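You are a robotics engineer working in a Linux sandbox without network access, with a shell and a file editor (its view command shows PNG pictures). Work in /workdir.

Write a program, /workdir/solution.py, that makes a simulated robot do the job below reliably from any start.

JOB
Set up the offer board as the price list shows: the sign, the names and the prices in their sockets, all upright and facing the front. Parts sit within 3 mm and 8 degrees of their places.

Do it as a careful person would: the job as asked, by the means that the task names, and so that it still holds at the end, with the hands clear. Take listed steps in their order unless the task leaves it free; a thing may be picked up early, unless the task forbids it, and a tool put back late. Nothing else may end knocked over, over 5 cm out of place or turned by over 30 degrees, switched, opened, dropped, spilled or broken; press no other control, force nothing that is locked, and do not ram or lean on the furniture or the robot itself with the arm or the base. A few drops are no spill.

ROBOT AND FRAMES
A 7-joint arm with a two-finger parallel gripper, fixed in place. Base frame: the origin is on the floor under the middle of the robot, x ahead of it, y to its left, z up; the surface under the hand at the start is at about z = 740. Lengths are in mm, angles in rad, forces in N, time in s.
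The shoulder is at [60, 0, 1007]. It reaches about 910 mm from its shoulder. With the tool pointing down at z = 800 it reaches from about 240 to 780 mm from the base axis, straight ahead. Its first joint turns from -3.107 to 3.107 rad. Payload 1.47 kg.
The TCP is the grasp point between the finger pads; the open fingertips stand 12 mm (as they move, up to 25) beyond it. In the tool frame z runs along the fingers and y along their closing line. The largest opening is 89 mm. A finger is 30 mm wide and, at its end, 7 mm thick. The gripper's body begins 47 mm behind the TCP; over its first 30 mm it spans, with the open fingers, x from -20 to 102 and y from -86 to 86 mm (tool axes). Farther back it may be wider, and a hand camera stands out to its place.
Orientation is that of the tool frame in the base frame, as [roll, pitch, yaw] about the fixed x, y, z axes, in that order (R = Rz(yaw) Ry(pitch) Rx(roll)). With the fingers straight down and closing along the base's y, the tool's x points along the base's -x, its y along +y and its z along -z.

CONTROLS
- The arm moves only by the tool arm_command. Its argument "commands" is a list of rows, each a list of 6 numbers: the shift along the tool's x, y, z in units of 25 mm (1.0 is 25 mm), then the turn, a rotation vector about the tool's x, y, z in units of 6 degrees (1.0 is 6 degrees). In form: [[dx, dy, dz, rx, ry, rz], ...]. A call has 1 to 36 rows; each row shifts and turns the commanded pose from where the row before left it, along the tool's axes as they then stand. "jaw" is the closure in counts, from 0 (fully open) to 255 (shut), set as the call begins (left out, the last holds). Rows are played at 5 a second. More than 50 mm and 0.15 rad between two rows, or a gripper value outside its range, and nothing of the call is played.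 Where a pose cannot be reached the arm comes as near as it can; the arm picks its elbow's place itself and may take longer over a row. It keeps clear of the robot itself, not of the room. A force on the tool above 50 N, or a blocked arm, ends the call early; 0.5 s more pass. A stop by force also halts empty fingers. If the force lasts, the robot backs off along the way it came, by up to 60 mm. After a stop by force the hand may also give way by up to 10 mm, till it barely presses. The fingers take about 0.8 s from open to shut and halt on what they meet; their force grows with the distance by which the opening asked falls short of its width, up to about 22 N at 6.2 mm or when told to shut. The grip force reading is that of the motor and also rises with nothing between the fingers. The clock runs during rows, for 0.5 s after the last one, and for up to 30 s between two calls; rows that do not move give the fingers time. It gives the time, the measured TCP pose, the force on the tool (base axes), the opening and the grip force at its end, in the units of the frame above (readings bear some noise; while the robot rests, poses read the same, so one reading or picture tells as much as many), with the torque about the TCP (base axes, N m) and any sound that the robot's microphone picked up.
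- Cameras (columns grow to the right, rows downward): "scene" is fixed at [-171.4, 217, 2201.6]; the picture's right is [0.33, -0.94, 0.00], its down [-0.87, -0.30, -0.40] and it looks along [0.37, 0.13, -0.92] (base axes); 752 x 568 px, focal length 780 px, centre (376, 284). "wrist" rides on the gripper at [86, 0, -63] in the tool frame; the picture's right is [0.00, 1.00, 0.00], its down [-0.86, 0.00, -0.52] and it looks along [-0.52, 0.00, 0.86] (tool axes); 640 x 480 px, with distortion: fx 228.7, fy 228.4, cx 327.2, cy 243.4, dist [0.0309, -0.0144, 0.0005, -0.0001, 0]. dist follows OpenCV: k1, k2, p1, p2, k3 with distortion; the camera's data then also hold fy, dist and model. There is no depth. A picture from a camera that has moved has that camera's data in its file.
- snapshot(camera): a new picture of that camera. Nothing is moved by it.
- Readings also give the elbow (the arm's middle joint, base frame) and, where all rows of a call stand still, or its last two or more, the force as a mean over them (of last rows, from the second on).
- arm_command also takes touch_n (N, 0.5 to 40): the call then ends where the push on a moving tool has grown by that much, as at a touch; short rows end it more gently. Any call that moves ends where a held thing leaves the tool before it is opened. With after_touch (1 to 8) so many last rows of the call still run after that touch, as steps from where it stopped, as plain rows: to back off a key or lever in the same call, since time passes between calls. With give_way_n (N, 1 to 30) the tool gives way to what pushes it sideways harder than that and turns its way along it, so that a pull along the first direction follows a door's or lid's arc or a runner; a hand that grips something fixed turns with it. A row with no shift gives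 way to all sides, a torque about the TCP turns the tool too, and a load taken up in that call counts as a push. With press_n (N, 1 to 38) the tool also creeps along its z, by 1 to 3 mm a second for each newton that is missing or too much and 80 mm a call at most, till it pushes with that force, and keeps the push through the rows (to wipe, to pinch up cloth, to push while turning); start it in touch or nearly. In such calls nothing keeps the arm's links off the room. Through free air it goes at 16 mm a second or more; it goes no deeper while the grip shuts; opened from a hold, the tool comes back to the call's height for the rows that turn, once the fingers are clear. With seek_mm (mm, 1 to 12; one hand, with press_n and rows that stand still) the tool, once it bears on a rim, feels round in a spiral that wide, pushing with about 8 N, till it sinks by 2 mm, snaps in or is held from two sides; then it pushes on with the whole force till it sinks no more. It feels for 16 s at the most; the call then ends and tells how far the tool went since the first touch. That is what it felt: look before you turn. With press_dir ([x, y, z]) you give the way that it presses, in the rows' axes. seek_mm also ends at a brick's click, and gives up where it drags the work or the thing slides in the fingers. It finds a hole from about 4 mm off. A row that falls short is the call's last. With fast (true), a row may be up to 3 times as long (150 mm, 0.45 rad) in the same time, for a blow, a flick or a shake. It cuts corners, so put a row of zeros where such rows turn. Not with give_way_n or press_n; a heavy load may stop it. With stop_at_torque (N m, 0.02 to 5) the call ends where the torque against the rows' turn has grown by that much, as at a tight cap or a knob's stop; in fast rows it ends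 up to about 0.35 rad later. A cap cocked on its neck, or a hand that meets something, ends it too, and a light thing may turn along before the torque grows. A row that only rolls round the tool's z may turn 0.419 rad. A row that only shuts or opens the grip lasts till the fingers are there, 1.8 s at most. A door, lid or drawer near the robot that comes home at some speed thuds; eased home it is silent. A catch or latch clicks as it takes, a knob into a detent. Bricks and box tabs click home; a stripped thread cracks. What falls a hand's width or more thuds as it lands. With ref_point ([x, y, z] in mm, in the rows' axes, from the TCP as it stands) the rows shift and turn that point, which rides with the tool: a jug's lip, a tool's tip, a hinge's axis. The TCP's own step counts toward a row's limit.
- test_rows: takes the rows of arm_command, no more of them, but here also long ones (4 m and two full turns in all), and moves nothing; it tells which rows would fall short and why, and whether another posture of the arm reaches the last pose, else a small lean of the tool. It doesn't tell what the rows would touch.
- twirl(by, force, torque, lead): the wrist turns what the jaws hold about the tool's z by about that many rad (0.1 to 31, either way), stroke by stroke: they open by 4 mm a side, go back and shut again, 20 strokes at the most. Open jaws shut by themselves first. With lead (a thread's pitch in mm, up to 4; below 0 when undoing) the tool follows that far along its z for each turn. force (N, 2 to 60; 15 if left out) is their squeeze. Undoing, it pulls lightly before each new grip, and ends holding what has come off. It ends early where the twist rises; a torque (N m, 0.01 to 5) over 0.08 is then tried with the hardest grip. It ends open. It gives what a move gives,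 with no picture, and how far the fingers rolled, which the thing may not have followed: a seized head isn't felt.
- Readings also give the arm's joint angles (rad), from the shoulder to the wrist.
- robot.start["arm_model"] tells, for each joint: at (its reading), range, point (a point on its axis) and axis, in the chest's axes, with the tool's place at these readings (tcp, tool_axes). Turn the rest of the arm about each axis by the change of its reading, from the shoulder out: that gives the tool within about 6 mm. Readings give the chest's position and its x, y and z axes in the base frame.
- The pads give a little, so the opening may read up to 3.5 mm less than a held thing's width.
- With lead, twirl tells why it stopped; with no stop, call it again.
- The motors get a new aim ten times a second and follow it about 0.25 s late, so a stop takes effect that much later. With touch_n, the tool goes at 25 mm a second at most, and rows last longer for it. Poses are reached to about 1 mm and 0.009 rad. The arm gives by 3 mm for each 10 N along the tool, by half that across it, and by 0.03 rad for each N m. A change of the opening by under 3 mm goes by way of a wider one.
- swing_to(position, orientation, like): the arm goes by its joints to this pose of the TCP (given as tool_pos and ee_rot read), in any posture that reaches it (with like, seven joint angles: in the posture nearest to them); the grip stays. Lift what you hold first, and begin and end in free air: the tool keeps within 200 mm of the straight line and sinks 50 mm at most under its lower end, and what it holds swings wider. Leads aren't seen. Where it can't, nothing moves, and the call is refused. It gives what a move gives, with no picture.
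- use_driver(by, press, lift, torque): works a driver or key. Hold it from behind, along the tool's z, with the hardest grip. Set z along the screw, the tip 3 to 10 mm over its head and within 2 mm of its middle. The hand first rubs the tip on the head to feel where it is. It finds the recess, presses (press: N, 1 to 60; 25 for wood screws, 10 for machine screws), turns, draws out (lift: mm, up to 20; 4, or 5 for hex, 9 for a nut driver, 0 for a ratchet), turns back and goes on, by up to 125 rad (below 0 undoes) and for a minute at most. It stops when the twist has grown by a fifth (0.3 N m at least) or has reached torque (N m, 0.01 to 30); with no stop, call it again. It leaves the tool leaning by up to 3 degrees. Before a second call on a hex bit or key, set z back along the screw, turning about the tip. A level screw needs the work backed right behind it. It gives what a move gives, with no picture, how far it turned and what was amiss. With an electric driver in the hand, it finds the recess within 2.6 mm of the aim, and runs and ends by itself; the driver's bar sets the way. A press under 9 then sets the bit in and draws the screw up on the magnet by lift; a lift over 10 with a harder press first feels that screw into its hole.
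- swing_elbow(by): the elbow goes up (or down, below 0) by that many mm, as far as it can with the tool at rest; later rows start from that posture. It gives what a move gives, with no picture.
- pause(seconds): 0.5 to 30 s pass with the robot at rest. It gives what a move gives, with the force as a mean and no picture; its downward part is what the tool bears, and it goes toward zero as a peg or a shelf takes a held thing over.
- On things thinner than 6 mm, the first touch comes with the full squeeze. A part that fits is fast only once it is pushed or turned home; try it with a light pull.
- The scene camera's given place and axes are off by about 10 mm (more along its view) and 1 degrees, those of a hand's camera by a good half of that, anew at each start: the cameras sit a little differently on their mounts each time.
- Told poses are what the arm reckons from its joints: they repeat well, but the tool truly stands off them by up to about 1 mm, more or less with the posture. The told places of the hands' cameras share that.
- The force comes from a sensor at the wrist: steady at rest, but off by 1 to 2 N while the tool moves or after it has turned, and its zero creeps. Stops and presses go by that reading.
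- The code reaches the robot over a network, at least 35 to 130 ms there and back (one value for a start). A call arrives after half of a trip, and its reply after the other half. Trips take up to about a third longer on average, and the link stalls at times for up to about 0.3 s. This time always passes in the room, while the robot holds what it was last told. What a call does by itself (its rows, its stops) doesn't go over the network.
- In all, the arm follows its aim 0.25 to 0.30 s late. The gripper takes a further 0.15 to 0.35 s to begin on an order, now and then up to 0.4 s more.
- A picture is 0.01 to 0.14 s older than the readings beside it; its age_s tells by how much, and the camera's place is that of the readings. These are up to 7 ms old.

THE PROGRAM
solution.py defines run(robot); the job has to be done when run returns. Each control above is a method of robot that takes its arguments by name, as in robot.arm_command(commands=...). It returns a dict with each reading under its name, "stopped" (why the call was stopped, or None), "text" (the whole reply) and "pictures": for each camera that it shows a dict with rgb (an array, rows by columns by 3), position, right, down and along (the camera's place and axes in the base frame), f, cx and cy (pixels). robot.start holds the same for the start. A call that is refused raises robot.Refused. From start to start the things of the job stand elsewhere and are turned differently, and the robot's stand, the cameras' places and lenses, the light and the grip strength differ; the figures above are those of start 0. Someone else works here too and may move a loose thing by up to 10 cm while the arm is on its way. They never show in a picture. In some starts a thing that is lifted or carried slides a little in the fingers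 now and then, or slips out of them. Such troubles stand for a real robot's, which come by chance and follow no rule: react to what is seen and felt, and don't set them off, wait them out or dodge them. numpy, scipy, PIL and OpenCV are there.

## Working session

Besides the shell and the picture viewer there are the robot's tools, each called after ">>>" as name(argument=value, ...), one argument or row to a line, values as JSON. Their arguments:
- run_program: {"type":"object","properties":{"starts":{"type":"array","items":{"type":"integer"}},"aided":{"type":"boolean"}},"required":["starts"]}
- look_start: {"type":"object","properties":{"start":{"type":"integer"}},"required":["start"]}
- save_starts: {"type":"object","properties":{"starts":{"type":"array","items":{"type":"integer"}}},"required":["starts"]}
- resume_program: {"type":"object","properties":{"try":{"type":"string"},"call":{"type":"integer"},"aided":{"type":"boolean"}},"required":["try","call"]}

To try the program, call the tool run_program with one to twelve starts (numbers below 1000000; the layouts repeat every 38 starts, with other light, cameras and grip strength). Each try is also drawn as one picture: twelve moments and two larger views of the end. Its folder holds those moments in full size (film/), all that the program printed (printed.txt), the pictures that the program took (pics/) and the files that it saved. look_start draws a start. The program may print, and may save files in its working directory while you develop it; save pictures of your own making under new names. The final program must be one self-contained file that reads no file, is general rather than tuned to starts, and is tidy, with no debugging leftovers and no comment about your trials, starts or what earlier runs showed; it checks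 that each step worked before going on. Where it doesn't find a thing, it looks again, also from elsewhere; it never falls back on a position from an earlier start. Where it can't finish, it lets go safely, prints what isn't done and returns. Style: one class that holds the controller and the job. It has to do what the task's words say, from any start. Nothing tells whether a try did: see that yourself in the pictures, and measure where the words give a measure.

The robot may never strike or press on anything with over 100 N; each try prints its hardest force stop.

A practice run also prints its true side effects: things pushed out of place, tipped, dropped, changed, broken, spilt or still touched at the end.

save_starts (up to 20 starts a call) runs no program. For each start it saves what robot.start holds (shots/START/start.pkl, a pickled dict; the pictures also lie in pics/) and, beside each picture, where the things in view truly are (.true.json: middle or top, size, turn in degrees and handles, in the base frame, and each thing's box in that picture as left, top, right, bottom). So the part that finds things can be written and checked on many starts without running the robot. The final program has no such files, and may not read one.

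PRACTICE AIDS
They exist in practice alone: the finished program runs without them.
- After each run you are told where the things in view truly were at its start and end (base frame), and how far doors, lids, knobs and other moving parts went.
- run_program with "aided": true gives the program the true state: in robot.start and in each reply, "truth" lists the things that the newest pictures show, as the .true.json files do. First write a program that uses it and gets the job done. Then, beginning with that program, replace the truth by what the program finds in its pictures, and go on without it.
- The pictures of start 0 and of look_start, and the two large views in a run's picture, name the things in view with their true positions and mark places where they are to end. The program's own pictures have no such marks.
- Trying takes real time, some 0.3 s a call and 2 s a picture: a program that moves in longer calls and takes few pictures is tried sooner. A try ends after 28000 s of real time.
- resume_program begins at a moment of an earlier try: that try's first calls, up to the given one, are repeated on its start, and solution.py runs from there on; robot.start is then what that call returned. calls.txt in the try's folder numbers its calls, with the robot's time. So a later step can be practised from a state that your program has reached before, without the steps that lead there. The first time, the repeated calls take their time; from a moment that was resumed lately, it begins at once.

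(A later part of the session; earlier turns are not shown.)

```bash
cd /workdir && sed -n 1,420p src/40_job.py
```

```text
# ---------------------------------------------------------------- the controller and the job

class OfferBoardJob:
    def __init__(self, robot):
        self.robot = robot
        self.reading = robot.start
        self.opening = OPEN
        self.held = None
        self.mount, self.calibrated, self.wood = np.eye(4), False, None
        self.table_z = TABLE_Z
        self.board = self.stand = self.basket = None
        self.trays, self.parts, self.views = [], [], []
        self.strays, self.misses, self.last_seen = [], [], {}
        self.wanted = [None] * len(SOCKETS)

    # ------------------------------------------------------------ the arm

    @property
    def tool(self):
        return pose(self.reading["tool_pos"], Rotation.from_euler("xyz", self.reading["ee_rot"]).as_matrix())

    def forward(self, angles):
        """For rows of joint angles: the tool's pose, and a point on each joint's axis with that axis."""
        model, chest = self.robot.start["arm_model"], np.array(self.robot.start["chest position"])
        axes, shift, points, ways = np.tile(np.eye(3), (len(angles), 1, 1)), 0, [], []
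        for point, way, change in zip(model["point"] + chest, unit(np.array(model["axis"])), (angles - model["at"]).T):
            points.append(axes @ point + shift)
            ways.append(axes @ way)
            axes = Rotation.from_rotvec(ways[-1] * change[:, None]).as_matrix() @ axes
            shift = points[-1] - axes @ point
        tool_axes_at_start = Rotation.from_matrix(np.array(model["tool_axes"]).T).as_matrix()
        return pose(axes @ (model["tcp"] + chest) + shift, axes @ tool_axes_at_start), np.stack(points, 1), np.stack(ways, 1)

    def inverse(self, tools):
        """Joint angles with the elbow up for poses of the tool, and whether they reach those with room to spare."""
        azimuth = np.radians(heading(tools[:, :3, 3] - 200 * tools[:, :3, 2] - SHOULDER))
        angles, free = np.tile([0, 0.3, 0, 1.7, 0, 1.1, 0], (len(tools), 1)), [0, 1, 3, 4, 5, 6]
        angles[:, 0], angles[:, 6] = azimuth, azimuth - np.radians(heading(tools[:, :3, 1]) + 90)
        for _ in range(25):
            reached, points, ways = self.forward(angles)
            error = np.c_[(tools - reached)[:, :3, 3] / 300,
                          Rotation.from_matrix(tools[:, :3, :3] @ np.swapaxes(reached[:, :3, :3], 1, 2)).as_rotvec()]
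            if abs(error).max() < 1e-3:
                break
            slopes = np.concatenate([np.cross(ways, reached[:, None, :3, 3] - points) / 300, ways], 2)[:, free]
            step = np.linalg.solve(slopes @ np.swapaxes(slopes, 1, 2) + 1e-3 * np.eye(6), slopes @ error[..., None])[..., 0]
            angles[:, free] += step / np.maximum(1, abs(step).max(1) / 0.4)[:, None]
        angles[:, 6] = (angles[:, 6] + np.pi) % (2 * np.pi) - np.pi
        low, high = np.array(self.robot.start["arm_model"]["range"]).T
        within = ((angles > low + 0.1) & (angles < high - 0.1)).all(1) & (angles[:, 3] > STRETCHED) & (angles[:, 3] < FOLDED)
        clear = np.linalg.norm(np.stack([points[:, 5], tools[:, :3, 3]])[..., :2] - MAST, axis=2).min(0) > 190
        return angles, within & clear & (abs(error).max(1) < 3e-3)

    def reachable(self, tools, obstacles):
        """Which poses the arm reaches with its forearm and wrist clear of the obstacles, and the joint angles."""
        angles, good = self.inverse(tools)
        points = self.forward(angles)[1]
        limb = np.stack([(points[:, 3] + points[:, 5]) / 2, points[:, 5], points[:, 6]], 1)
        for frame, half in obstacles:
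            good &= box_distance(limb, frame, half).min(1) > 65
        return good, angles

    def carried(self, opening=None):
        """The hand and what it holds, as boxes in the tool's frame."""
        if self.held is not None:
            return hand_boxes(self.held.width) + [(self.held.in_hand, HALF[self.held.kind])]
        return hand_boxes(self.opening if opening is None else opening)

    def rows_through(self, waypoints, stride=40.0):
        rows, here = [], self.tool
        for goal in waypoints:
            step = step_between(here, goal)
            count = int(max(np.linalg.norm(step[:3]) / stride, np.linalg.norm(step[3:]) / 0.14)) + 1
            poses = [nudged(here, step * k / count) for k in range(count + 1)]
            rows += [(step_between(a, b) / np.repeat((25, np.radians(6)), 3)).tolist() for a, b in zip(poses, poses[1:])]
            here = goal
        return rows

    def play(self, rows, **options):
        """Plays rows and tells whether a touch ended them. Anything else that stops the arm is a mishap."""
        for first in range(0, len(rows), 36):
            self.reading = self.robot.arm_command(commands=rows[first:first + 36], **options)
            stopped = self.reading["stopped"] or ""
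            if self.held is not None and (self.reading["grip_width"] < self.held.width - 6 or "left the tool" in stopped):
                self.strays.append((self.held.kind, self.tool[:3, 3]))
                self.held = None
                raise RuntimeError("the part slipped out of the fingers")
            if stopped and "touch_n" not in options:
                raise RuntimeError(f"the arm was stopped: {stopped}")
            if stopped:
                return True
        return False

    def move(self, *waypoints, stride=40.0, **options):
        return self.play(self.rows_through(waypoints, stride), **options)

    def set_opening(self, opening):
        if abs(opening - self.opening) > 0.5:
            still = 2 + int(abs(opening - self.reading["grip_width"]) / 25)
            self.opening = opening
            self.play([[0.0] * 6] * still, jaw=int(np.clip(round((OPEN - opening) / 0.347), 0, 255)))

    def route(self, goal, angles):
        """Waypoints to a pose: up, across as low as is safe for what stands about, and down, all within easy reach."""
        start, now = self.tool, np.array(self.reading["joint angles"])
        count = int(max(abs(angles - now).max() / 0.11, apart(start, goal)[0] / 30)) + 2
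        path = self.forward(np.linspace(now, angles, count))[0]
        path[:, 2, 3] = np.linspace(start[2, 3], goal[2, 3], count)
        path[0], path[-1] = start, goal
        obstacles, carried = self.obstacles() + self.airspace(), self.carried()
        for _ in range(15):
            low = np.arange(count)
            while len(low):
                low = low[(clearance(path[low], carried, obstacles) < 15) & (path[low, 2, 3] < self.table_z + 480)]
                path[low, 2, 3] += 10
            heights = path[:, 2, 3]
            path[:, 2, 3] = np.minimum(np.maximum.accumulate(heights), np.maximum.accumulate(heights[::-1])[::-1])
            elbow = self.inverse(path)[0][:, 3]
            outward = 1.0 * (elbow > FOLDED + 0.05) - (elbow < STRETCHED + 0.15)
            if not outward.any():
                break
            path[:, :3, 3] += 12 * outward[:, None] * unit((path[:, :3, 3] - SHOULDER) * (1, 1, 0))
        heights = path[:, 2, 3].copy()
        path[:, 2, 3] = np.maximum.reduce([heights, np.r_[heights[1:], 0].clip(None, heights + 12), np.r_[0, heights[:-1]].clip(None, heights + 12)])
        return path

    def playable(self, rows):
        return "would fall short" not in self.robot.test_rows(commands=rows)

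    def travel(self, goal, descend=True):
        """Goes to a pose, or stays above it at a height that is safe for the way there."""
        angles, good = self.inverse(goal[None])
        for attempt in range(3 if good[0] else 0):
            if attempt or (self.held is None and abs(self.reading["joint angles"][2]) > TWISTED):
                self.untangle()
            path = self.route(goal, angles[0])
            end = goal if descend else path[-1]
            rows = self.rows_through([path[0], *path, path[-1], end, end])
            while rows and self.playable(rows[:36]):
                self.play(rows[:36])
                rows = rows[36:]
            if not rows:
                return
        self.misses.append(goal)
        raise RuntimeError("there is no way to a pose")

    def untangle(self):
        """Brings the arm into an easy posture, high over the table."""
        self.log("UNTANGLE", np.array(self.reading["joint angles"]))  # DEV
        rise = self.rows_through([shifted(self.tool, max(self.table_z + 280 - self.tool[2, 3], 0) * Z)])
        if self.playable(rise):
            self.play(rise)
        for azimuth in np.clip(heading(self.tool[:3, 3] - SHOULDER) + np.array([0, -35, 35]), -45, 65):
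            for radius, tilt in ((430, 0), (540, 30), (330, 0)):
                with contextlib.suppress(self.robot.Refused):
                    return self.swing(pose(polar(radius, azimuth, self.table_z + 420), tool_axes(azimuth, tilt)))

    def missed(self, tools):
        """How often each pose of the tool has been tried in vain since a part was last taken."""
        return sum((differences(tools, miss) < 15 for miss in self.misses), np.zeros(len(tools)))

    def swing(self, goal):
        low, high = np.array(self.robot.start["arm_model"]["range"]).T
        self.reading = self.robot.swing_to(position=goal[:3, 3].tolist(),
                                           orientation=Rotation.from_matrix(goal[:3, :3]).as_euler("xyz").tolist(),
                                           like=np.clip(self.inverse(goal[None])[0][0], low, high).tolist())
        if self.reading["stopped"]:
            raise RuntimeError(f"the arm was stopped: {self.reading['stopped']}")

    # ------------------------------------------------------------ what stands on the table

    def furniture(self):
        """The board, the price list and the basket, as boxes."""
        boxes = [] if self.board is None else board_boxes(self.board)
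        if self.stand is not None:
            boxes += [box(self.stand @ SHEET, (-SHEET_HALF_WIDTH - 3, -3, -12), (SHEET_HALF_WIDTH + 3, SHEET_HEIGHT + 3, 3)),
                      box(self.stand, (-SHEET_HALF_WIDTH, 60, 0), (SHEET_HALF_WIDTH, 190, 100))]
        if self.basket is not None:
            x, y, z = BASKET
            boxes += [box(self.basket, (-x - 2, -y - 2, 0), (x + 2, y + 2, z + 3)),
                      box(self.basket, (25 - x, 25 - y, 0), (x - 25, y - 25, z + 55))]
        return boxes

    def part_boxes(self, but=None):
        return [(part.pose, HALF[part.kind]) for part in self.parts if part is not but]

    def obstacles(self, but=None):
        boxes = [box(pose(self.table_z * Z), (-1500, -1500, -50), (1500, 1500, 0))] + self.furniture() + self.part_boxes(but)
        boxes += [] if self.board is None else peg_boxes(self.board)
        for tray in self.trays:
            x, y = tray.half
            boxes.append(box(tray.pose, (-x, -y, 0), (x, y, TRAY_FLOOR)))
            for side in (-1, 1):
                boxes += [box(tray.pose, (side * x, -y, 0), (side * (x - 5), y, TRAY_RIM)),
                          box(tray.pose, (-x, side * y, 0), (x, side * (y - 5), TRAY_RIM))]
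        return boxes

    def airspace(self):
        """Room that a travelling hand keeps out of, as things may have been moved since they were seen."""
        boxes = [box(pose(self.table_z * Z), (-1500, -1500, 0), (1500, 1500, 48))]
        if self.board is not None:
            boxes.append(box(self.board, (-BOARD_HALF_WIDTH - 50, -120, 0), (BOARD_HALF_WIDTH + 50, 150, STEPS[3][2])))
        return boxes

    def ground(self, point):
        """The height of the table or the tray at a place."""
        inside = any((abs(apply(np.linalg.inv(tray.pose), point)[:2]) < tray.half).all() for tray in self.trays)
        return self.table_z + TRAY_FLOOR * inside

    def socket_pose(self, socket, board=None):
        kind, x, y, top, depth = SOCKETS[socket]
        return (self.board if board is None else board) @ pose((x, y, top - depth + HALF[kind][2]))

    def seated(self, socket):
        return next((part for part in self.parts if part.socket == socket), None)

    # ------------------------------------------------------------ seeing

    def snapshot(self):
        view = make_view(self.robot.snapshot(camera="wrist")["pictures"]["wrist"], self.tool, self.reading["grip_width"])
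        self.keep_state()  # DEV
        self.aim_view(view)
        return view

    def aim_view(self, view):
        """Gives the view the camera's calibrated pose and masks the hand."""
        view.pose = view.told @ self.mount
        hand = hand_boxes(view.opening, view.tool)[:10] + [box(view.tool, (-26, -51, -53), (28, 51, -47))]
        view.valid = view.framed & ~cover(view, hand, 1.5 if self.calibrated else 8)

    def look(self, kinds=("sign", "name", "digit")):
        """Takes a picture and brings the board and the parts up to date with it."""
        view = self.snapshot()
        view.maps = colours(view, wood_tint(view, self.wood))
        view.board = self.track_board(view)
        for kind in kinds:
            self.track_parts(view, kind)
        return view

    def hiders(self, view, but=None):
        held = [] if self.held is None else [(view.tool @ self.held.in_hand, HALF[self.held.kind] + 3)]
        return self.part_boxes(but) + held

    def vantage(self, point, way, distance):
        """A pose from which the camera sees a point from a given side, or None."""
        azimuth = heading(point - SHOULDER)
        axes = np.array([tool_axes(azimuth + yaw, tilt) for yaw in range(-150, 151, 30) for tilt in (-15, 0, 15, 30, 45, 60)])
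        tools = pose(point + distance * unit(way) - axes @ CAMERA, axes)
        sight = -unit(way) @ axes
        inward, aside = np.degrees(np.arctan2(-sight[:, 0], sight[:, 2])), np.degrees(np.arcsin(sight[:, 1]))
        obstacles = self.obstacles() + self.airspace()
        good, angles = self.reachable(tools, obstacles)
        good &= (inward > -2) & (inward < 32) & (abs(aside) < 36) & (clearance(tools, self.carried(OPEN), obstacles) > 15)
        cost = abs(angles - self.reading["joint angles"]).sum(1) + abs(angles[:, 6]) / 2 + np.hypot(inward - 20, aside) / 20
        cost += 5 * self.missed(tools)
        return tools[np.where(good, cost, np.inf).argmin()] if good.any() else None

    def look_at(self, point, way, distance, **options):
        """Looks at a point from a given side, or from higher up and nearer the robot if that cannot be done."""
        homeward = unit((SHOULDER - point) * (1, 1, 0))
        for extra, drawn in ((0, 0), (40, 0), (40, 0.3), (90, 0.3), (90, 0.7), (160, 0.7), (220, 1.5)):
            tool = self.vantage(point, unit(way) + drawn * (homeward + Z), distance + extra)
            if tool is not None:
                self.travel(tool)
                return self.look(**options)
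        raise RuntimeError("there is no place to look from")

    def overview(self):
        """A view of the whole board, which is searched for anew if it is not where it was."""
        for aside in (0, 0.5, -0.5):
            view = self.look_at(apply(self.board, (0, -20, 58)), self.board[:3, :3] @ (aside, -0.3, 1), 300 + 200 * abs(aside))
            if view.board is None:
                view.board = self.locate_board(view)
                self.move_board(self.board if view.board is None else view.board)
            if view.board is not None:
                return view
        raise RuntimeError("the offer board is lost from sight")

    # ------------------------------------------------------------ seeing the board

    def search_board(self, view, middle, reach, yaws):
        light = np.log(cv2.GaussianBlur(view.rgb.max(2), (0, 0), 1.0) + 4.0) - 4
        held = self.hiders(view)[len(self.parts):]
        image = np.dstack([np.ones_like(light), light, light ** 2]) * (view.valid & ~cover(view, held))[..., None]
        filled = {part.socket for part in self.parts}
        return sweep(lambda points: sample(image, project(view, points)), board_pattern(filled), board_score,
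                     (*middle[:2], self.table_z), reach, 5, yaws)

    def fit_board(self, view, start, spread, reaches):
        """Fits the board, with the parts that are seated in it, to a view."""
        hiders = self.hiders(view)[len(self.parts):] + [
            (part.pose if part.socket is None else self.socket_pose(part.socket, start), HALF[part.kind]) for part in self.parts]

        def edges_of(_, frame):
            groups = [board_edges(view, frame, hiders)] + [
                part_edges(view, self.socket_pose(part.socket, frame), part.kind, hiders + board_boxes(frame))
                for part in self.parts if part.socket is not None]
            return Record(**{key: np.concatenate([vars(group)[key] for group in groups]) for key in vars(groups[0])})

        return fit_pose(start, [view], [shade(view)], edges_of, spread, reaches)

    def locate_board(self, view, near=None):
        """The board's pose in one view, searched for widely, or None."""
        if near is None:
            _, x, y, yaw = self.search_board(view, on_level(view, (320, 170), self.table_z)[0], 380, range(0, 360, 6))
        else:
            _, x, y, yaw = self.search_board(view, near[:3, 3], 140, heading(near[:3, 0]) + np.arange(-48, 49, 4))
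        _, x, y, yaw = self.search_board(view, (x, y), 15, yaw + np.arange(-6, 6.1, 1.5))
        lean = 0.002 if self.calibrated else 0.01
        board, support, count = self.fit_board(view, level_pose(x, y, self.table_z, yaw),
                                               (10, 10, 1 if self.calibrated else 10, lean, lean, 0.1), (7, 7, 5, 4, 3, 2, 1.5))
        return board if support > 0.6 and count > 80 else None

    def track_board(self, view):
        """The board's pose as this view shows it, or None. If it has been moved, the parts in it go along."""
        if len(board_edges(view, self.board, self.hiders(view)).points) < 40:
            return None
        board, support, count = self.fit_board(view, self.board, (3, 3, 1, 0.002, 0.002, 0.02), (5, 4, 3, 2, 1.5))
        self.log("  board", round(support, 2), count, step_between(self.board, board) * [1, 1, 1, 57, 57, 57])  # DEV
        if support < 0.6:
            board = self.locate_board(view, self.board)
            self.log("  board searched", board if board is None else step_between(self.board, board) * [1, 1, 1, 57, 57, 57])  # DEV
            if board is None:
                return None
        overhead = np.linalg.norm((view.pose - board)[:2, 3]) < 220
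        if overhead or apart(board, self.board)[0] > 8:
            self.move_board(board)
        return board

    def move_board(self, board):
        """Takes the board to be at a new pose, with the parts that are on it."""
        riders = [(part, np.linalg.inv(self.board) @ part.pose) for part in self.parts if self.over_board(part.pose[:3, 3])]
        self.board = level_pose(*board[:2, 3], self.table_z, heading(board[:3, 0]))
        for part, place in riders:
            part.pose = self.board @ place

    def over_board(self, point):
        return (abs(apply(np.linalg.inv(self.board), point)[:2]) < (BOARD_HALF_WIDTH, STEPS[3][1])).all()

    def calibrate(self, sightings):
        """Finds the camera's true place on the hand from (view, pose of the board in it). Tells whether they agree."""
        targets = []
        for view, board in sightings:
            edges = board_edges(view, board, [])
            offset, contrast, slope = match_edges(view, shade(view), edges, 1.5)
            local, seen = (apply(np.linalg.inv(frame), edges.points) for frame in (board, view.pose))
            weight = np.sqrt(edge_weights(offset, contrast, 1.5) * 100 / len(offset))
            targets.append((view.told, local, seen, slope @ view.pose[:3, :3], offset, weight))
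        start = level_pose(*sightings[-1][1][:2, 3], self.table_z, heading(sightings[-1][1][:3, 0]))

        def misfit(values):
            board, errors = nudged(start, np.r_[values[6:9], 0, 0, values[9]]), []
            for told, local, seen, slope, offset, weight in targets:
                moved = apply(np.linalg.inv(told @ nudged(self.mount, values)) @ board, local)
                errors.append((np.sum((moved * seen[:, 2:] / moved[:, 2:] - seen) * slope, 1) - offset) * weight)
            return np.r_[np.concatenate(errors), values[8] * 1.5, values[:6] / (10, 10, 10, 0.01, 0.01, 0.01)]

        fit = least_squares(misfit, np.zeros(10), x_scale="jac")
        self.log("calibrate", len(sightings), np.sqrt(np.mean(fit.fun ** 2)).round(2), fit.x[:6] * [1, 1, 1, 1e3, 1e3, 1e3])  # DEV
        if np.sqrt(np.mean(fit.fun ** 2)) > 0.35:
            return False
        self.mount, self.calibrated = nudged(self.mount, fit.x), True
        self.board = nudged(start, np.r_[fit.x[6:9], 0, 0, fit.x[9]])
        self.table_z = self.board[2, 3]
        return True

    # ------------------------------------------------------------ seeing the parts

    @staticmethod
    def share_in_sight(view, frame, kind, hiders):
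        points = apply(frame, PART_EDGES[kind][:, 0] * 0.8)
        points = points[points[:, 2] >= frame[2, 3]]
        return np.mean(in_sight(view, points) & ~screened(points, view.pose[:3, 3], hiders))

    def fit_part(self, view, kind, start, hiders):
        """Fits a resting part to a view. Gives the pose and a score, of nearly 2 at best."""
        up = abs(start[2, :3])
        start = shifted(start, (self.ground(start[:3, 3]) + up @ HALF[kind] - start[2, 3]) * Z)
        frame, support, _ = fit_pose(start, [view], [view.plain], lambda _, frame: part_edges(view, frame, kind, hiders),
                                     np.r_[6 - 5.7 * up, 0.003 + 0.2 * up], (4, 3, 2, 2, 1.5))
        return levelled(frame), support + outline_scores(view, view.image, kind, frame[:3, :3], frame[None, :3, 3])[0]

    def note(self, part, view, frame, score, hiders):
        """Adds a sighting to what is known of a part: its pose, its label and which way round it is."""
        frame = min((frame @ flip for flip in FLIPS), key=lambda other: apart(part.pose, other)[1])
        distance = np.linalg.norm((frame - view.pose)[:3, 3])
        if distance < 1.3 * part.distance or apart(part.pose, frame)[0] > 5:
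            part.pose, part.distance, part.score = frame, distance, score
        if score > 1.3:
            part.votes += read_part(view, frame, part.kind, hiders)
        votes = part.votes + 0.1 * np.array([[(part.pose @ flip)[2, 2]] for flip in FLIPS])
        flip, label = np.unravel_index(votes.argmax(), votes.shape)
        part.pose, part.votes = part.pose @ FLIPS[flip], part.votes[np.arange(4) ^ flip]
        sure = part.votes[0, label] > 0.8 and part.votes[0, label] - np.delete(part.votes, label).max() > 0.45
        part.label = LABELS[part.kind][label] if sure else None
        self.last_seen[part.label] = part.pose[:3, 3]

    def edge_fit(self, views, kind, start, spread, reaches, but=None):
        """Fits a part that may lie any way. Gives the pose, the support of its edges and their number."""
        hiders = self.furniture() + self.hiders(views[0], but)
        return fit_pose(start, views, [shade(view, PLAIN_CHANNELS[kind]) for view in views],
                        lambda view, frame: part_edges(view, frame, kind, hiders), spread, reaches)

    def shows(self, view, part):
        """How well a view bears out the pose of a part on the board or leaning; None if too little of it is in sight."""
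        frame = part.pose if part.socket is None else self.socket_pose(part.socket, view.board)
        _, support, count = self.edge_fit([view], part.kind, frame, (0.35, 0.35, 0.2, 0.002, 0.002, 0.004), (3, 2, 1.5), part)
        self.log("  shows", part.label, round(support, 2), count)  # DEV
        return support if count > 15 else None

    def forget(self, part):
        self.parts = [other for other in self.parts if other is not part]

    def track_parts(self, view, kind):
        """Refits the loose parts of a kind, forgets those that are gone, and adds those that are new."""
        view.image = cv2.GaussianBlur(np.dstack([getattr(view.maps, kind), view.maps.bright]), (0, 0), 1.0)
        view.plain = shade(view, PLAIN_CHANNELS[kind])
        furniture, doubted = self.furniture(), []
```

```bash
cd /workdir && sed -n 420,780p src/40_job.py
```

```text
        furniture, doubted = self.furniture(), []
        for part in [part for part in self.parts if part.kind == kind and part.socket is None]:
            hiders = furniture + self.hiders(view, part)
            distance = np.linalg.norm((part.pose - view.pose)[:3, 3])
            if distance > 600 or self.share_in_sight(view, part.pose, kind, hiders) < 0.8:
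                continue
            if part.propped:
                if distance < 260 and (self.shows(view, part) or 1) < 0.55:
                    self.forget(part)
                    self.strays.append((kind, part.pose[:3, 3]))
                else:
                    self.note(part, view, part.pose, part.score, hiders)
                continue
            frame, score = self.fit_part(view, kind, part.pose, hiders)
            colour = sample(view.image, project(view, apply(part.pose, PART_EDGES[kind][:, 0] * 0.7)))[:, 0].mean()
            if score > (1.3 if part.label else 1.55):
                self.note(part, view, frame, score, hiders)
            elif colour < 0.15 or distance < max(1.1 * part.distance, 240):
                doubted.append(part)
        self.parts = [part for part in self.parts if not any(part is other for other in doubted)]
        for frame, score in self.new_sightings(view, kind):
            part = next((old for old in doubted if min(sum(apart(old.pose @ flip, frame)) for flip in FLIPS) < 15), None)
            if part is None:
                part = new_part(kind, frame)
                part.looks = max([old.looks for old in doubted if apart(old.pose, frame)[0] < 25], default=0)
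            doubted = [old for old in doubted if old is not part]
            part.distance = np.inf
            self.note(part, view, frame, score, furniture + self.hiders(view))
            self.parts.append(part)
            self.log("  new", kind, part.label, self.show(part.pose), round(score, 2), round(part.distance))  # DEV
        for part in doubted:  # DEV
            self.log("  gone", kind, part.label, self.show(part.pose))  # DEV

    def new_sightings(self, view, kind):
        """Yields the pose and the score of each part that a patch of unexplained colour shows."""
        maps, level = view.maps, self.table_z + HALF[kind][2]
        seeds = {"sign": maps.red, "name": maps.white, "digit": maps.digit}[kind] > 0.5
        seeds = cv2.morphologyEx(seeds.astype(np.uint8), cv2.MORPH_CLOSE, np.ones((3, 3))) > 0
        seeds &= view.valid & ~cover(view, self.furniture(), 4) & ~cover(view, self.hiders(view), 5)
        count, patches, stats, _ = cv2.connectedComponentsWithStats(seeds.astype(np.uint8))
        for index in sorted(range(1, count), key=lambda index: -stats[index, cv2.CC_STAT_AREA])[:40]:
            patch = (patches == index) & ~cover(view, self.hiders(view), 5)
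            for _ in range(4):
                pixels = np.argwhere(patch)[:, ::-1]
                if len(pixels) < 12:
                    break
                middle = on_level(view, np.median(pixels, 0), level)[0]
                area = abs(np.linalg.det(np.diff(project(view, middle + [X, 0 * X, Y]), axis=0)))
                share = len(pixels) / area / (4 * HALF[kind][0] * HALF[kind][1])
                if not 0.3 < share < 25 or not self.on_table(view, middle, kind):
                    break
                if kind == "digit" and maps.red[patch].mean() > 0.7:
                    break
                hiders = self.furniture() + self.hiders(view)
                spread = pixels + np.r_[project(view, middle) - project(view, middle + HALF[kind][2] * Z)] * (kind == "name")
                starts = search_part(view, view.image, kind, np.r_[pixels, spread], self.ground(middle))
                frame, score = max((self.fit_part(view, kind, start, hiders) for start in starts),
                                   key=lambda fit: fit[1] + 0.15 * abs(fit[0][2, 2]))
                whole = self.share_in_sight(view, frame, kind, hiders) > 0.8
                if not whole or score < 0.9 or box_gaps(frame[None], HALF[kind][None], *map(np.array, zip(*hiders))).min() < -6:
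                    break
                yield frame, score
                patch &= ~cover(view, [(frame, HALF[kind])], 5)

    def on_table(self, view, point, kind):
        """Whether a place is within reach, near enough to be seen well, and has the table or a tray round it."""
        if not 150 < np.linalg.norm((point - SHOULDER)[:2]) < 950 or np.linalg.norm(point - view.pose[:3, 3]) > 750:
            return False
        ring = np.r_[point[:2], self.table_z] + turn(Z, np.arange(0, 360, 15)) @ X * (HALF[kind][0] + 25)
        ring = ring[in_sight(view, ring) & ~screened(ring + Z, view.pose[:3, 3], self.furniture())]
        wood = sample(view.maps.wood, project(view, ring)) > 0.5
        return len(ring) > 3 and np.mean(wood | [self.ground(other) > self.table_z for other in ring]) > 0.3

    def unexplained(self, view, kind):
        """A map that is 1 where a kind's colour shows, -1 where it does not, and 0 where nothing can be told."""
        maps, known = view.maps, self.furniture()[len(STEPS):] + self.part_boxes() + peg_boxes(self.board)
        colour = 0.55 * maps.grey + 0.45 * maps.white if kind == "name" else maps.digit
        colour = 2 * cv2.morphologyEx(colour, cv2.MORPH_CLOSE, np.ones((5, 5))) - 1
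        if kind == "name":
            known += [box(self.board, (x - HALF[k][0], y - HALF[k][1], top - depth), (x + HALF[k][0], y + HALF[k][1], top - depth))
                      for k, x, y, top, depth in SOCKETS]
        return np.where(cover(view, known, 2), np.minimum(colour, 0), colour) * view.valid

    def odd_patches(self, view, kind, point):
        """Places near a point where a view shows more of a kind's colour than the known things account for."""
        seeds = cv2.morphologyEx(np.uint8(self.unexplained(view, kind) > 0.4), cv2.MORPH_OPEN, np.ones((3, 3)))
        _, _, stats, middles = cv2.connectedComponentsWithStats(seeds)
        eye, places = view.pose[:3, 3], []
        for area, pixel in zip(stats[1:, cv2.CC_STAT_AREA], middles[1:]):
            ray = np.linspace(eye, on_level(view, pixel, self.table_z)[0], 150)
            place = ray[np.argmax(np.min([box_distance(ray, *solid) for solid in self.obstacles()], 0) < 12)]
            share = area * (np.linalg.norm(place - eye) / view.lens[0, 0]) ** 2 / (4 * HALF[kind][0] * HALF[kind][1])
            if 0.2 < share < 12 and np.linalg.norm((place - point)[:2]) < 330 and np.linalg.norm((place - SHOULDER)[:2]) > 180:
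                places.append((np.linalg.norm((place - point)[:2]) - 150 * min(share, 1), place))
        return [place for _, place in sorted(places, key=lambda entry: entry[0])]

    def pinpoint(self, kind, point):
        """Looks at a place from three sides for a part that may lie any way. Gives the part or None."""
        ways = np.array([(-0.7, -0.4, 1), (0.7, -0.4, 1), (0, 0.1, 1), (0.6, 0.5, 1), (-0.6, 0.5, 1)]) @ self.board[:3, :3].T
        ways = sorted(ways, key=lambda way: screened(point[None] + 5 * Z, point + 200 * way, self.furniture())[0])
        views = [self.look_at(point, way, 190 + HALF[kind][0], kinds=()) for way in ways[:3]]
        return self.work_out(kind, point, views)

    def work_out(self, kind, point, views):
        images = [cv2.GaussianBlur(self.unexplained(view, kind), (0, 0), 1.5) for view in views]
        fits = []
        for start in search_silhouettes(kind, views, images, point):
            frame, support, count = self.edge_fit(views, kind, start, (3, 3, 3, 0.1, 0.1, 0.1), (5, 4, 3, 2, 2, 1.5))
            fits.append((support * (count > 30), silhouette_scores(frame[None], kind, views, images)[0], frame))
        support, filled, frame = max(fits, key=lambda fit: fit[0] + 0.5 * fit[1])
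        self.log("  pinpoint", kind, self.show(frame), round(support, 2), round(filled, 2))  # DEV
        sunk = clearance(frame[None], [(np.eye(4), HALF[kind])], self.obstacles())[0] < -14
        if support < 0.6 or support + filled / 2 < 0.8 or sunk:
            return None
        part, hiders = new_part(kind, frame), self.furniture() + self.part_boxes()
        rest = self.ground(frame[:3, 3]) + abs(levelled(frame)[2, :3]) @ HALF[kind]
        part.propped = abs(frame[2, 3] - rest) > 3 or apart(frame, levelled(frame))[1] > 3
        for view in views:
            self.note(part, view, frame, 2.0, hiders)
        self.parts.append(part)
        return part

    def hunt(self, kind, point):
        """Looks down on a place for a part of a kind, even if it is leaning or lies on the board."""
        self.set_opening(OPEN)
        view = self.look_at(np.r_[point[:2], self.table_z + 50 * self.over_board(point)], Z, 320)
        self.parts = [part for part in self.parts if part.kind != kind or part.score > 1.55 or part.socket is not None
                      or np.linalg.norm((part.pose[:3, 3] - point)[:2]) > 150]
        for place in self.odd_patches(view, kind, point)[:2]:
            if self.pinpoint(kind, place):
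                return

    # ------------------------------------------------------------ getting to know the table

    def survey_view(self, radius, azimuth, z, tilt):
        self.swing(pose(polar(radius, azimuth, z), tool_axes(azimuth, tilt)))
        self.views.append(self.snapshot())
        return self.views[-1]

    def find_furniture(self):
        for view in self.views:
            self.aim_view(view)
            view.maps = colours(view, wood_tint(view, self.wood))
        middle, hiders = np.r_[self.board[:2, 3], self.table_z], board_boxes(self.board)
        self.stand, self.basket = find_list(self.views, middle, hiders), find_basket(self.views, middle, hiders)
        self.trays = [tray for tray in (find_tray(self.views, colour, middle, hiders) for colour in TRAYS) if tray]
        self.log("furniture", [f if f is None else self.show(f) for f in (self.stand, self.basket)], len(self.trays))  # DEV

    def survey(self):
        """Finds the board and the furniture, calibrates the camera, reads the list and finds the parts."""
        self.move(shifted(self.tool, max(1150 - self.tool[2, 3], 0) * Z))
        sightings = []
        for number, (azimuth, tilt) in enumerate(((65, 28), (25, 28), (-15, 28), (-55, 35), (5, 45), (45, 45), (105, 35))):
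            if number > 2 and sightings:
                break
            view = self.survey_view(440, azimuth, 1180, tilt)
            board = self.locate_board(view)
            if board is not None:
                sightings.append((view, board))
                self.board, self.wood = board, wood_tint(view)
        if not sightings:
            raise RuntimeError("the offer board was not found")
        for number, aside in enumerate((-25, 25, 65, -65)):
            self.survey_view(500, heading(self.board[:3, 3] - SHOULDER) + aside, 1200, 58)
            if number > 0:
                self.find_furniture()
                if self.stand is not None and self.basket is not None:
                    break
        self.calibrate_on_board(sightings)
        self.find_furniture()
        self.read_prices()
        for view in self.views:
            if view.tool[2, 0] < 0.75:
                for kind in ("sign", "name", "digit"):
                    self.track_parts(view, kind)
        self.views = []

    def calibrate_on_board(self, sightings):
        stations = ((85, 10, 215), (0, 32, 300), (-85, 5, 230), (-150, 0, 250), (-40, 25, 260), (40, 0, 280), (130, 10, 260),
                    (0, 15, 230), (-100, 15, 300), (60, 25, 320))
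        for number, (yaw, tilt, height) in enumerate(stations):
            axes = tool_axes(heading(self.board[:3, 3] - SHOULDER) + yaw, tilt)
            tool = pose(apply(self.board, (0, -20, 58 + height)) - axes @ CAMERA, axes)
            if not self.reachable(tool[None], self.obstacles())[0][0] or clearance(tool[None], self.carried(), self.obstacles()) < 30:
                continue
            self.travel(tool)
            view = self.snapshot()
            board = self.locate_board(view, self.board)
            if board is not None:
                self.board = board
                sightings.append((view, board))
            if number >= 3 and any(self.calibrate(sightings[first:]) for first in range(len(sightings) - 3)):
                return
        raise RuntimeError("the camera could not be calibrated on the board")

    def read_prices(self):
        for aside, distance in ((0, 380), (-25, 330), (25, 330), (None, None)):
            labels = [None] if self.stand is None else read_list(self.views, self.stand)
            if None not in labels:
                self.wanted = labels + list(LABELS["sign"])
                return
            if aside is None or self.stand is None:
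                raise RuntimeError("the price list could not be read")
            way = self.stand[:3, :3] @ turn(Z, aside) @ (0, -1, 1.2)
            self.views.append(self.look_at(apply(self.stand @ SHEET, (0, 140, 0)), way, distance))
            self.find_furniture()

    # ------------------------------------------------------------ finding a part

    def examine(self, part):
        """Looks at a part from where its print is most likely to show."""
        top, front = part.pose[:3, 2], -part.pose[:3, 1]
        printed = front if part.kind == "sign" else top + front * 0.5 * (abs(top[2]) < 0.5 or top[2] < 0)
        aside = printed * (1, 1, 0)
        if np.linalg.norm(aside) < 0.3:
            aside = 0.25 * unit((SHOULDER - part.pose[:3, 3]) * (1, 1, 0))
        way = Z + turn(Z, (0, 30, -30, 180, 90, -90)[part.looks % 6]) @ aside * (0.8 + 0.1 * part.looks)
        part.looks += 1
        self.set_opening(OPEN)
        self.log("examine", part.kind, self.show(part.pose), part.looks)  # DEV
        self.look_at(part.pose[:3, 3], way, 200)

    def litter(self):
        """A part that has come to lie on the board, where it may be in the way, or None."""
        while True:
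            while self.strays:
                self.hunt(*self.strays.pop())
            part = next((part for part in self.parts if part.propped and not part.stuck
                         and self.over_board(part.pose[:3, 3])), None)
            if part is None or part.label is not None or part.looks >= 2:
                return part
            self.examine(part)

    def find(self, kind, label):
        """The part to move next on the way to one with the label. Unread parts are examined, and stood up if they
        lie so that they cannot be read; after that the table is searched anew."""
        places = [place for place in (self.last_seen.get(label), self.board[:3, 3]) if place is not None]
        places += [polar(radius, azimuth, self.table_z) for radius in (420, 640) for azimuth in (0, -35, -70, 35, 65, 90)]
        index = LABELS[kind].index(label)
        while (litter := self.litter()) is None:
            loose = [part for part in self.parts if part.kind == kind and part.socket is None and not part.stuck]
            matches = [part for part in loose if part.label == label]
            unread = [part for part in loose if part.label is None and part.looks < 6]
            fallen = [part for part in loose if part.label is None and abs(part.pose[2, 2]) < 0.9 and part.score > 1.55]
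            if matches:
                return min(matches, key=lambda part: np.linalg.norm((part.pose - self.board)[:2, 3]) - 300 * part.pose[2, 2])
            if fallen and not unread:
                return fallen[0]
            if not unread and not places:
                raise LookupError("it was not found where the fingers can take it")
            with contextlib.suppress(RuntimeError):
                if unread:
                    self.examine(min(unread, key=lambda part: part.looks - part.votes[:, index].max() + part.votes.max()
                                     - part.score + apart(part.pose, self.tool)[0] / 500))
                else:
                    self.hunt(kind, places.pop(0))
        return litter

    # ------------------------------------------------------------ planning a move

    def fits(self, tools, openings, obstacles, margin=2.0):
        """Which poses the hand reaches and leaves, at the given openings, without touching anything."""
        good = np.zeros(len(tools), bool)
        for opening in np.unique(openings):
            chosen = np.flatnonzero(openings == opening)
            for way in (tools, backed(tools, 30), shifted(tools, 30 * Z), backed(tools, 70)):
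                if len(chosen):
                    chosen = chosen[clearance(way[chosen], hand_boxes(opening), obstacles) > margin]
            good[chosen] = True
        for way in (tools, backed(tools, 70), shifted(tools, 70 * Z)):
            if good.any():
                good[good] = self.reachable(way[good], obstacles)[0]
        return good

    def takes(self, part, frame, costs, skew=0):
        """Yields ways to take a part at a pose, cheapest first and some at a time: grips, tool poses, openings.

        With a skew the pads close at an angle to the part and turn it into line.
        """
        grips, obstacles = all_grips(part.kind), self.obstacles(part)
        order = np.argsort(costs)[:min(np.isfinite(costs).sum(), 1200)]
        for first in range(0, len(order), 60):
            chosen = order[first:first + 60]
            tools = frame @ grips.poses[chosen]
            pads = pose(tools[:, :3, 3] + 15 * tools[:, :3, 2])
            tools = pads @ pose(axes=turn(Z, skew)) @ np.linalg.inv(pads) @ tools
            span = grips.widths[chosen] / np.cos(np.radians(skew)) + 38 * np.tan(np.radians(abs(skew)))
            roomy = self.fits(tools, span + 18, obstacles)
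            good = roomy.copy()
            good[~roomy] = self.fits(tools[~roomy], span[~roomy] + 8, obstacles)
            ranks = np.argsort(costs[chosen] + 0.4 * ~roomy)
            ranks = ranks[good[ranks]]
            if len(ranks):
                yield chosen[ranks], tools[ranks], (span + np.where(roomy, 18, 8))[ranks]

    def first_move(self, part, takes, target):
        """The first of the takes whose grip also serves to set the part down at the target, or None."""
        grips, obstacles = all_grips(part.kind), self.obstacles(part)
        for chosen, tools, openings in takes:
            good = np.flatnonzero(self.fits(target @ grips.poses[chosen], grips.widths[chosen] + 8, obstacles, 3))
            if len(good):
                grip = chosen[good[0]]
                return Record(tool=tools[good[0]], opening=openings[good[0]], grip=grips.poses[grip], width=grips.widths[grip],
                              target=target, socket=None)
        return None

    def resting_costs(self, kind, frame):
        return grip_costs(kind, frame, frame[2, 3] - abs(frame[2, :3]) @ HALF[kind])

    def socket_costs(self, kind, socket):
        """Only a grip near its middle holds a part true enough for its socket."""
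        grips = all_grips(kind)
        costs = 1.5 * grip_costs(kind, self.socket_pose(socket), self.table_z + SOCKETS[socket][3]) + (grips.widths > 20)
        return np.where(abs(grips.poses[:, 0, 3]) < HALF[kind][0] / 3 + 9, costs, np.inf)

    def free_spots(self, part, near):
        """Open places on the table or in a tray, within easy reach, the best first."""
        things = np.concatenate([apply(frame, CORNERS * half) for frame, half in self.obstacles()[1:]])
        hull = cv2.convexHull(things[:, :2].astype(np.float32))
        spots = np.array([polar(radius, azimuth, 0) for radius in range(320, 621, 25) for azimuth in np.arange(-80, 110, 1500 / radius)])
        spots = spots[[cv2.pointPolygonTest(hull, (float(x), float(y)), True) > 40 for x, y, _ in spots]]
        spots[:, 2] = self.table_z + 11
        room = [np.min([box_distance(spots, frame, half) for frame, half in boxes], 0) for boxes in (
            [box for box in self.obstacles(part)[1:] if box[1][2] > TRAY_FLOOR / 2], self.furniture() + self.part_boxes(part))]
        merit = np.minimum(room[1], 110) - np.linalg.norm((spots - near)[:, :2], axis=1) / 8
        merit -= abs(np.linalg.norm((spots - SHOULDER)[:, :2], axis=1) - 460) / 5
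        chosen = []
        for index in np.argsort(-merit):
            if room[0][index] > 32 and all(np.linalg.norm(spots[index] - other) > 60 for other in chosen):
                chosen.append(spots[index])
        return chosen[:8]

    def stops(self, part, axes, near):
        """Yields poses in which a part may be stood down for a new grip."""
        obstacles = [box for box in self.obstacles(part)[1:] if box[1][2] > TRAY_FLOOR / 2]
        for spot in self.free_spots(part, near):
            spot[2] = self.ground(spot) + abs(axes[2]) @ HALF[part.kind]
            for yaw in heading(spot - SHOULDER) + np.array([0, 180, 45, -135, -45, 135, 90, -90]):
                frame = pose(spot, turn(Z, yaw) @ axes)
                if clearance(frame[None], [(np.eye(4), HALF[part.kind])], obstacles)[0] > 15:
                    yield frame

    def plan(self, part, socket):
        """The next move for a part: into its socket, or upright, or so that it can be stood upright, or just into
        the open. With no socket it stays off the board. Gives None if the fingers cannot take it."""
        kind, grips = part.kind, all_grips(part.kind)
        tools = part.pose @ grips.poses
        here = grips.costs + self.resting_costs(kind, part.pose) + differences(backed(tools, 70), self.tool) / 500
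        here += 2 * (self.missed(tools) + self.missed(backed(tools, 70)))
        upright = self.resting_costs(kind, np.eye(4))
        there = None if socket is None else self.socket_costs(kind, socket)
        stages = [(UPRIGHT, there)] + [(axes, upright) for axes in RESTS[1:] if part.pose[2, 2] < 0.5]
        for skews in SKEWS[:1 if part.propped or part.socket is not None else 2 if kind == "digit" else 3]:
            for skew in skews if socket is not None else ():
                move = self.first_move(part, self.takes(part, part.pose, here + there, skew), self.socket_pose(socket))
                if move is not None:
                    move.socket = socket
                    return move
            for (axes, onward), skew in itertools.product(stages + [(axes, None) for axes in RESTS], skews):
                between = self.resting_costs(kind, pose(axes=axes))
                if onward is not None and not np.isfinite(between + onward).any():
```

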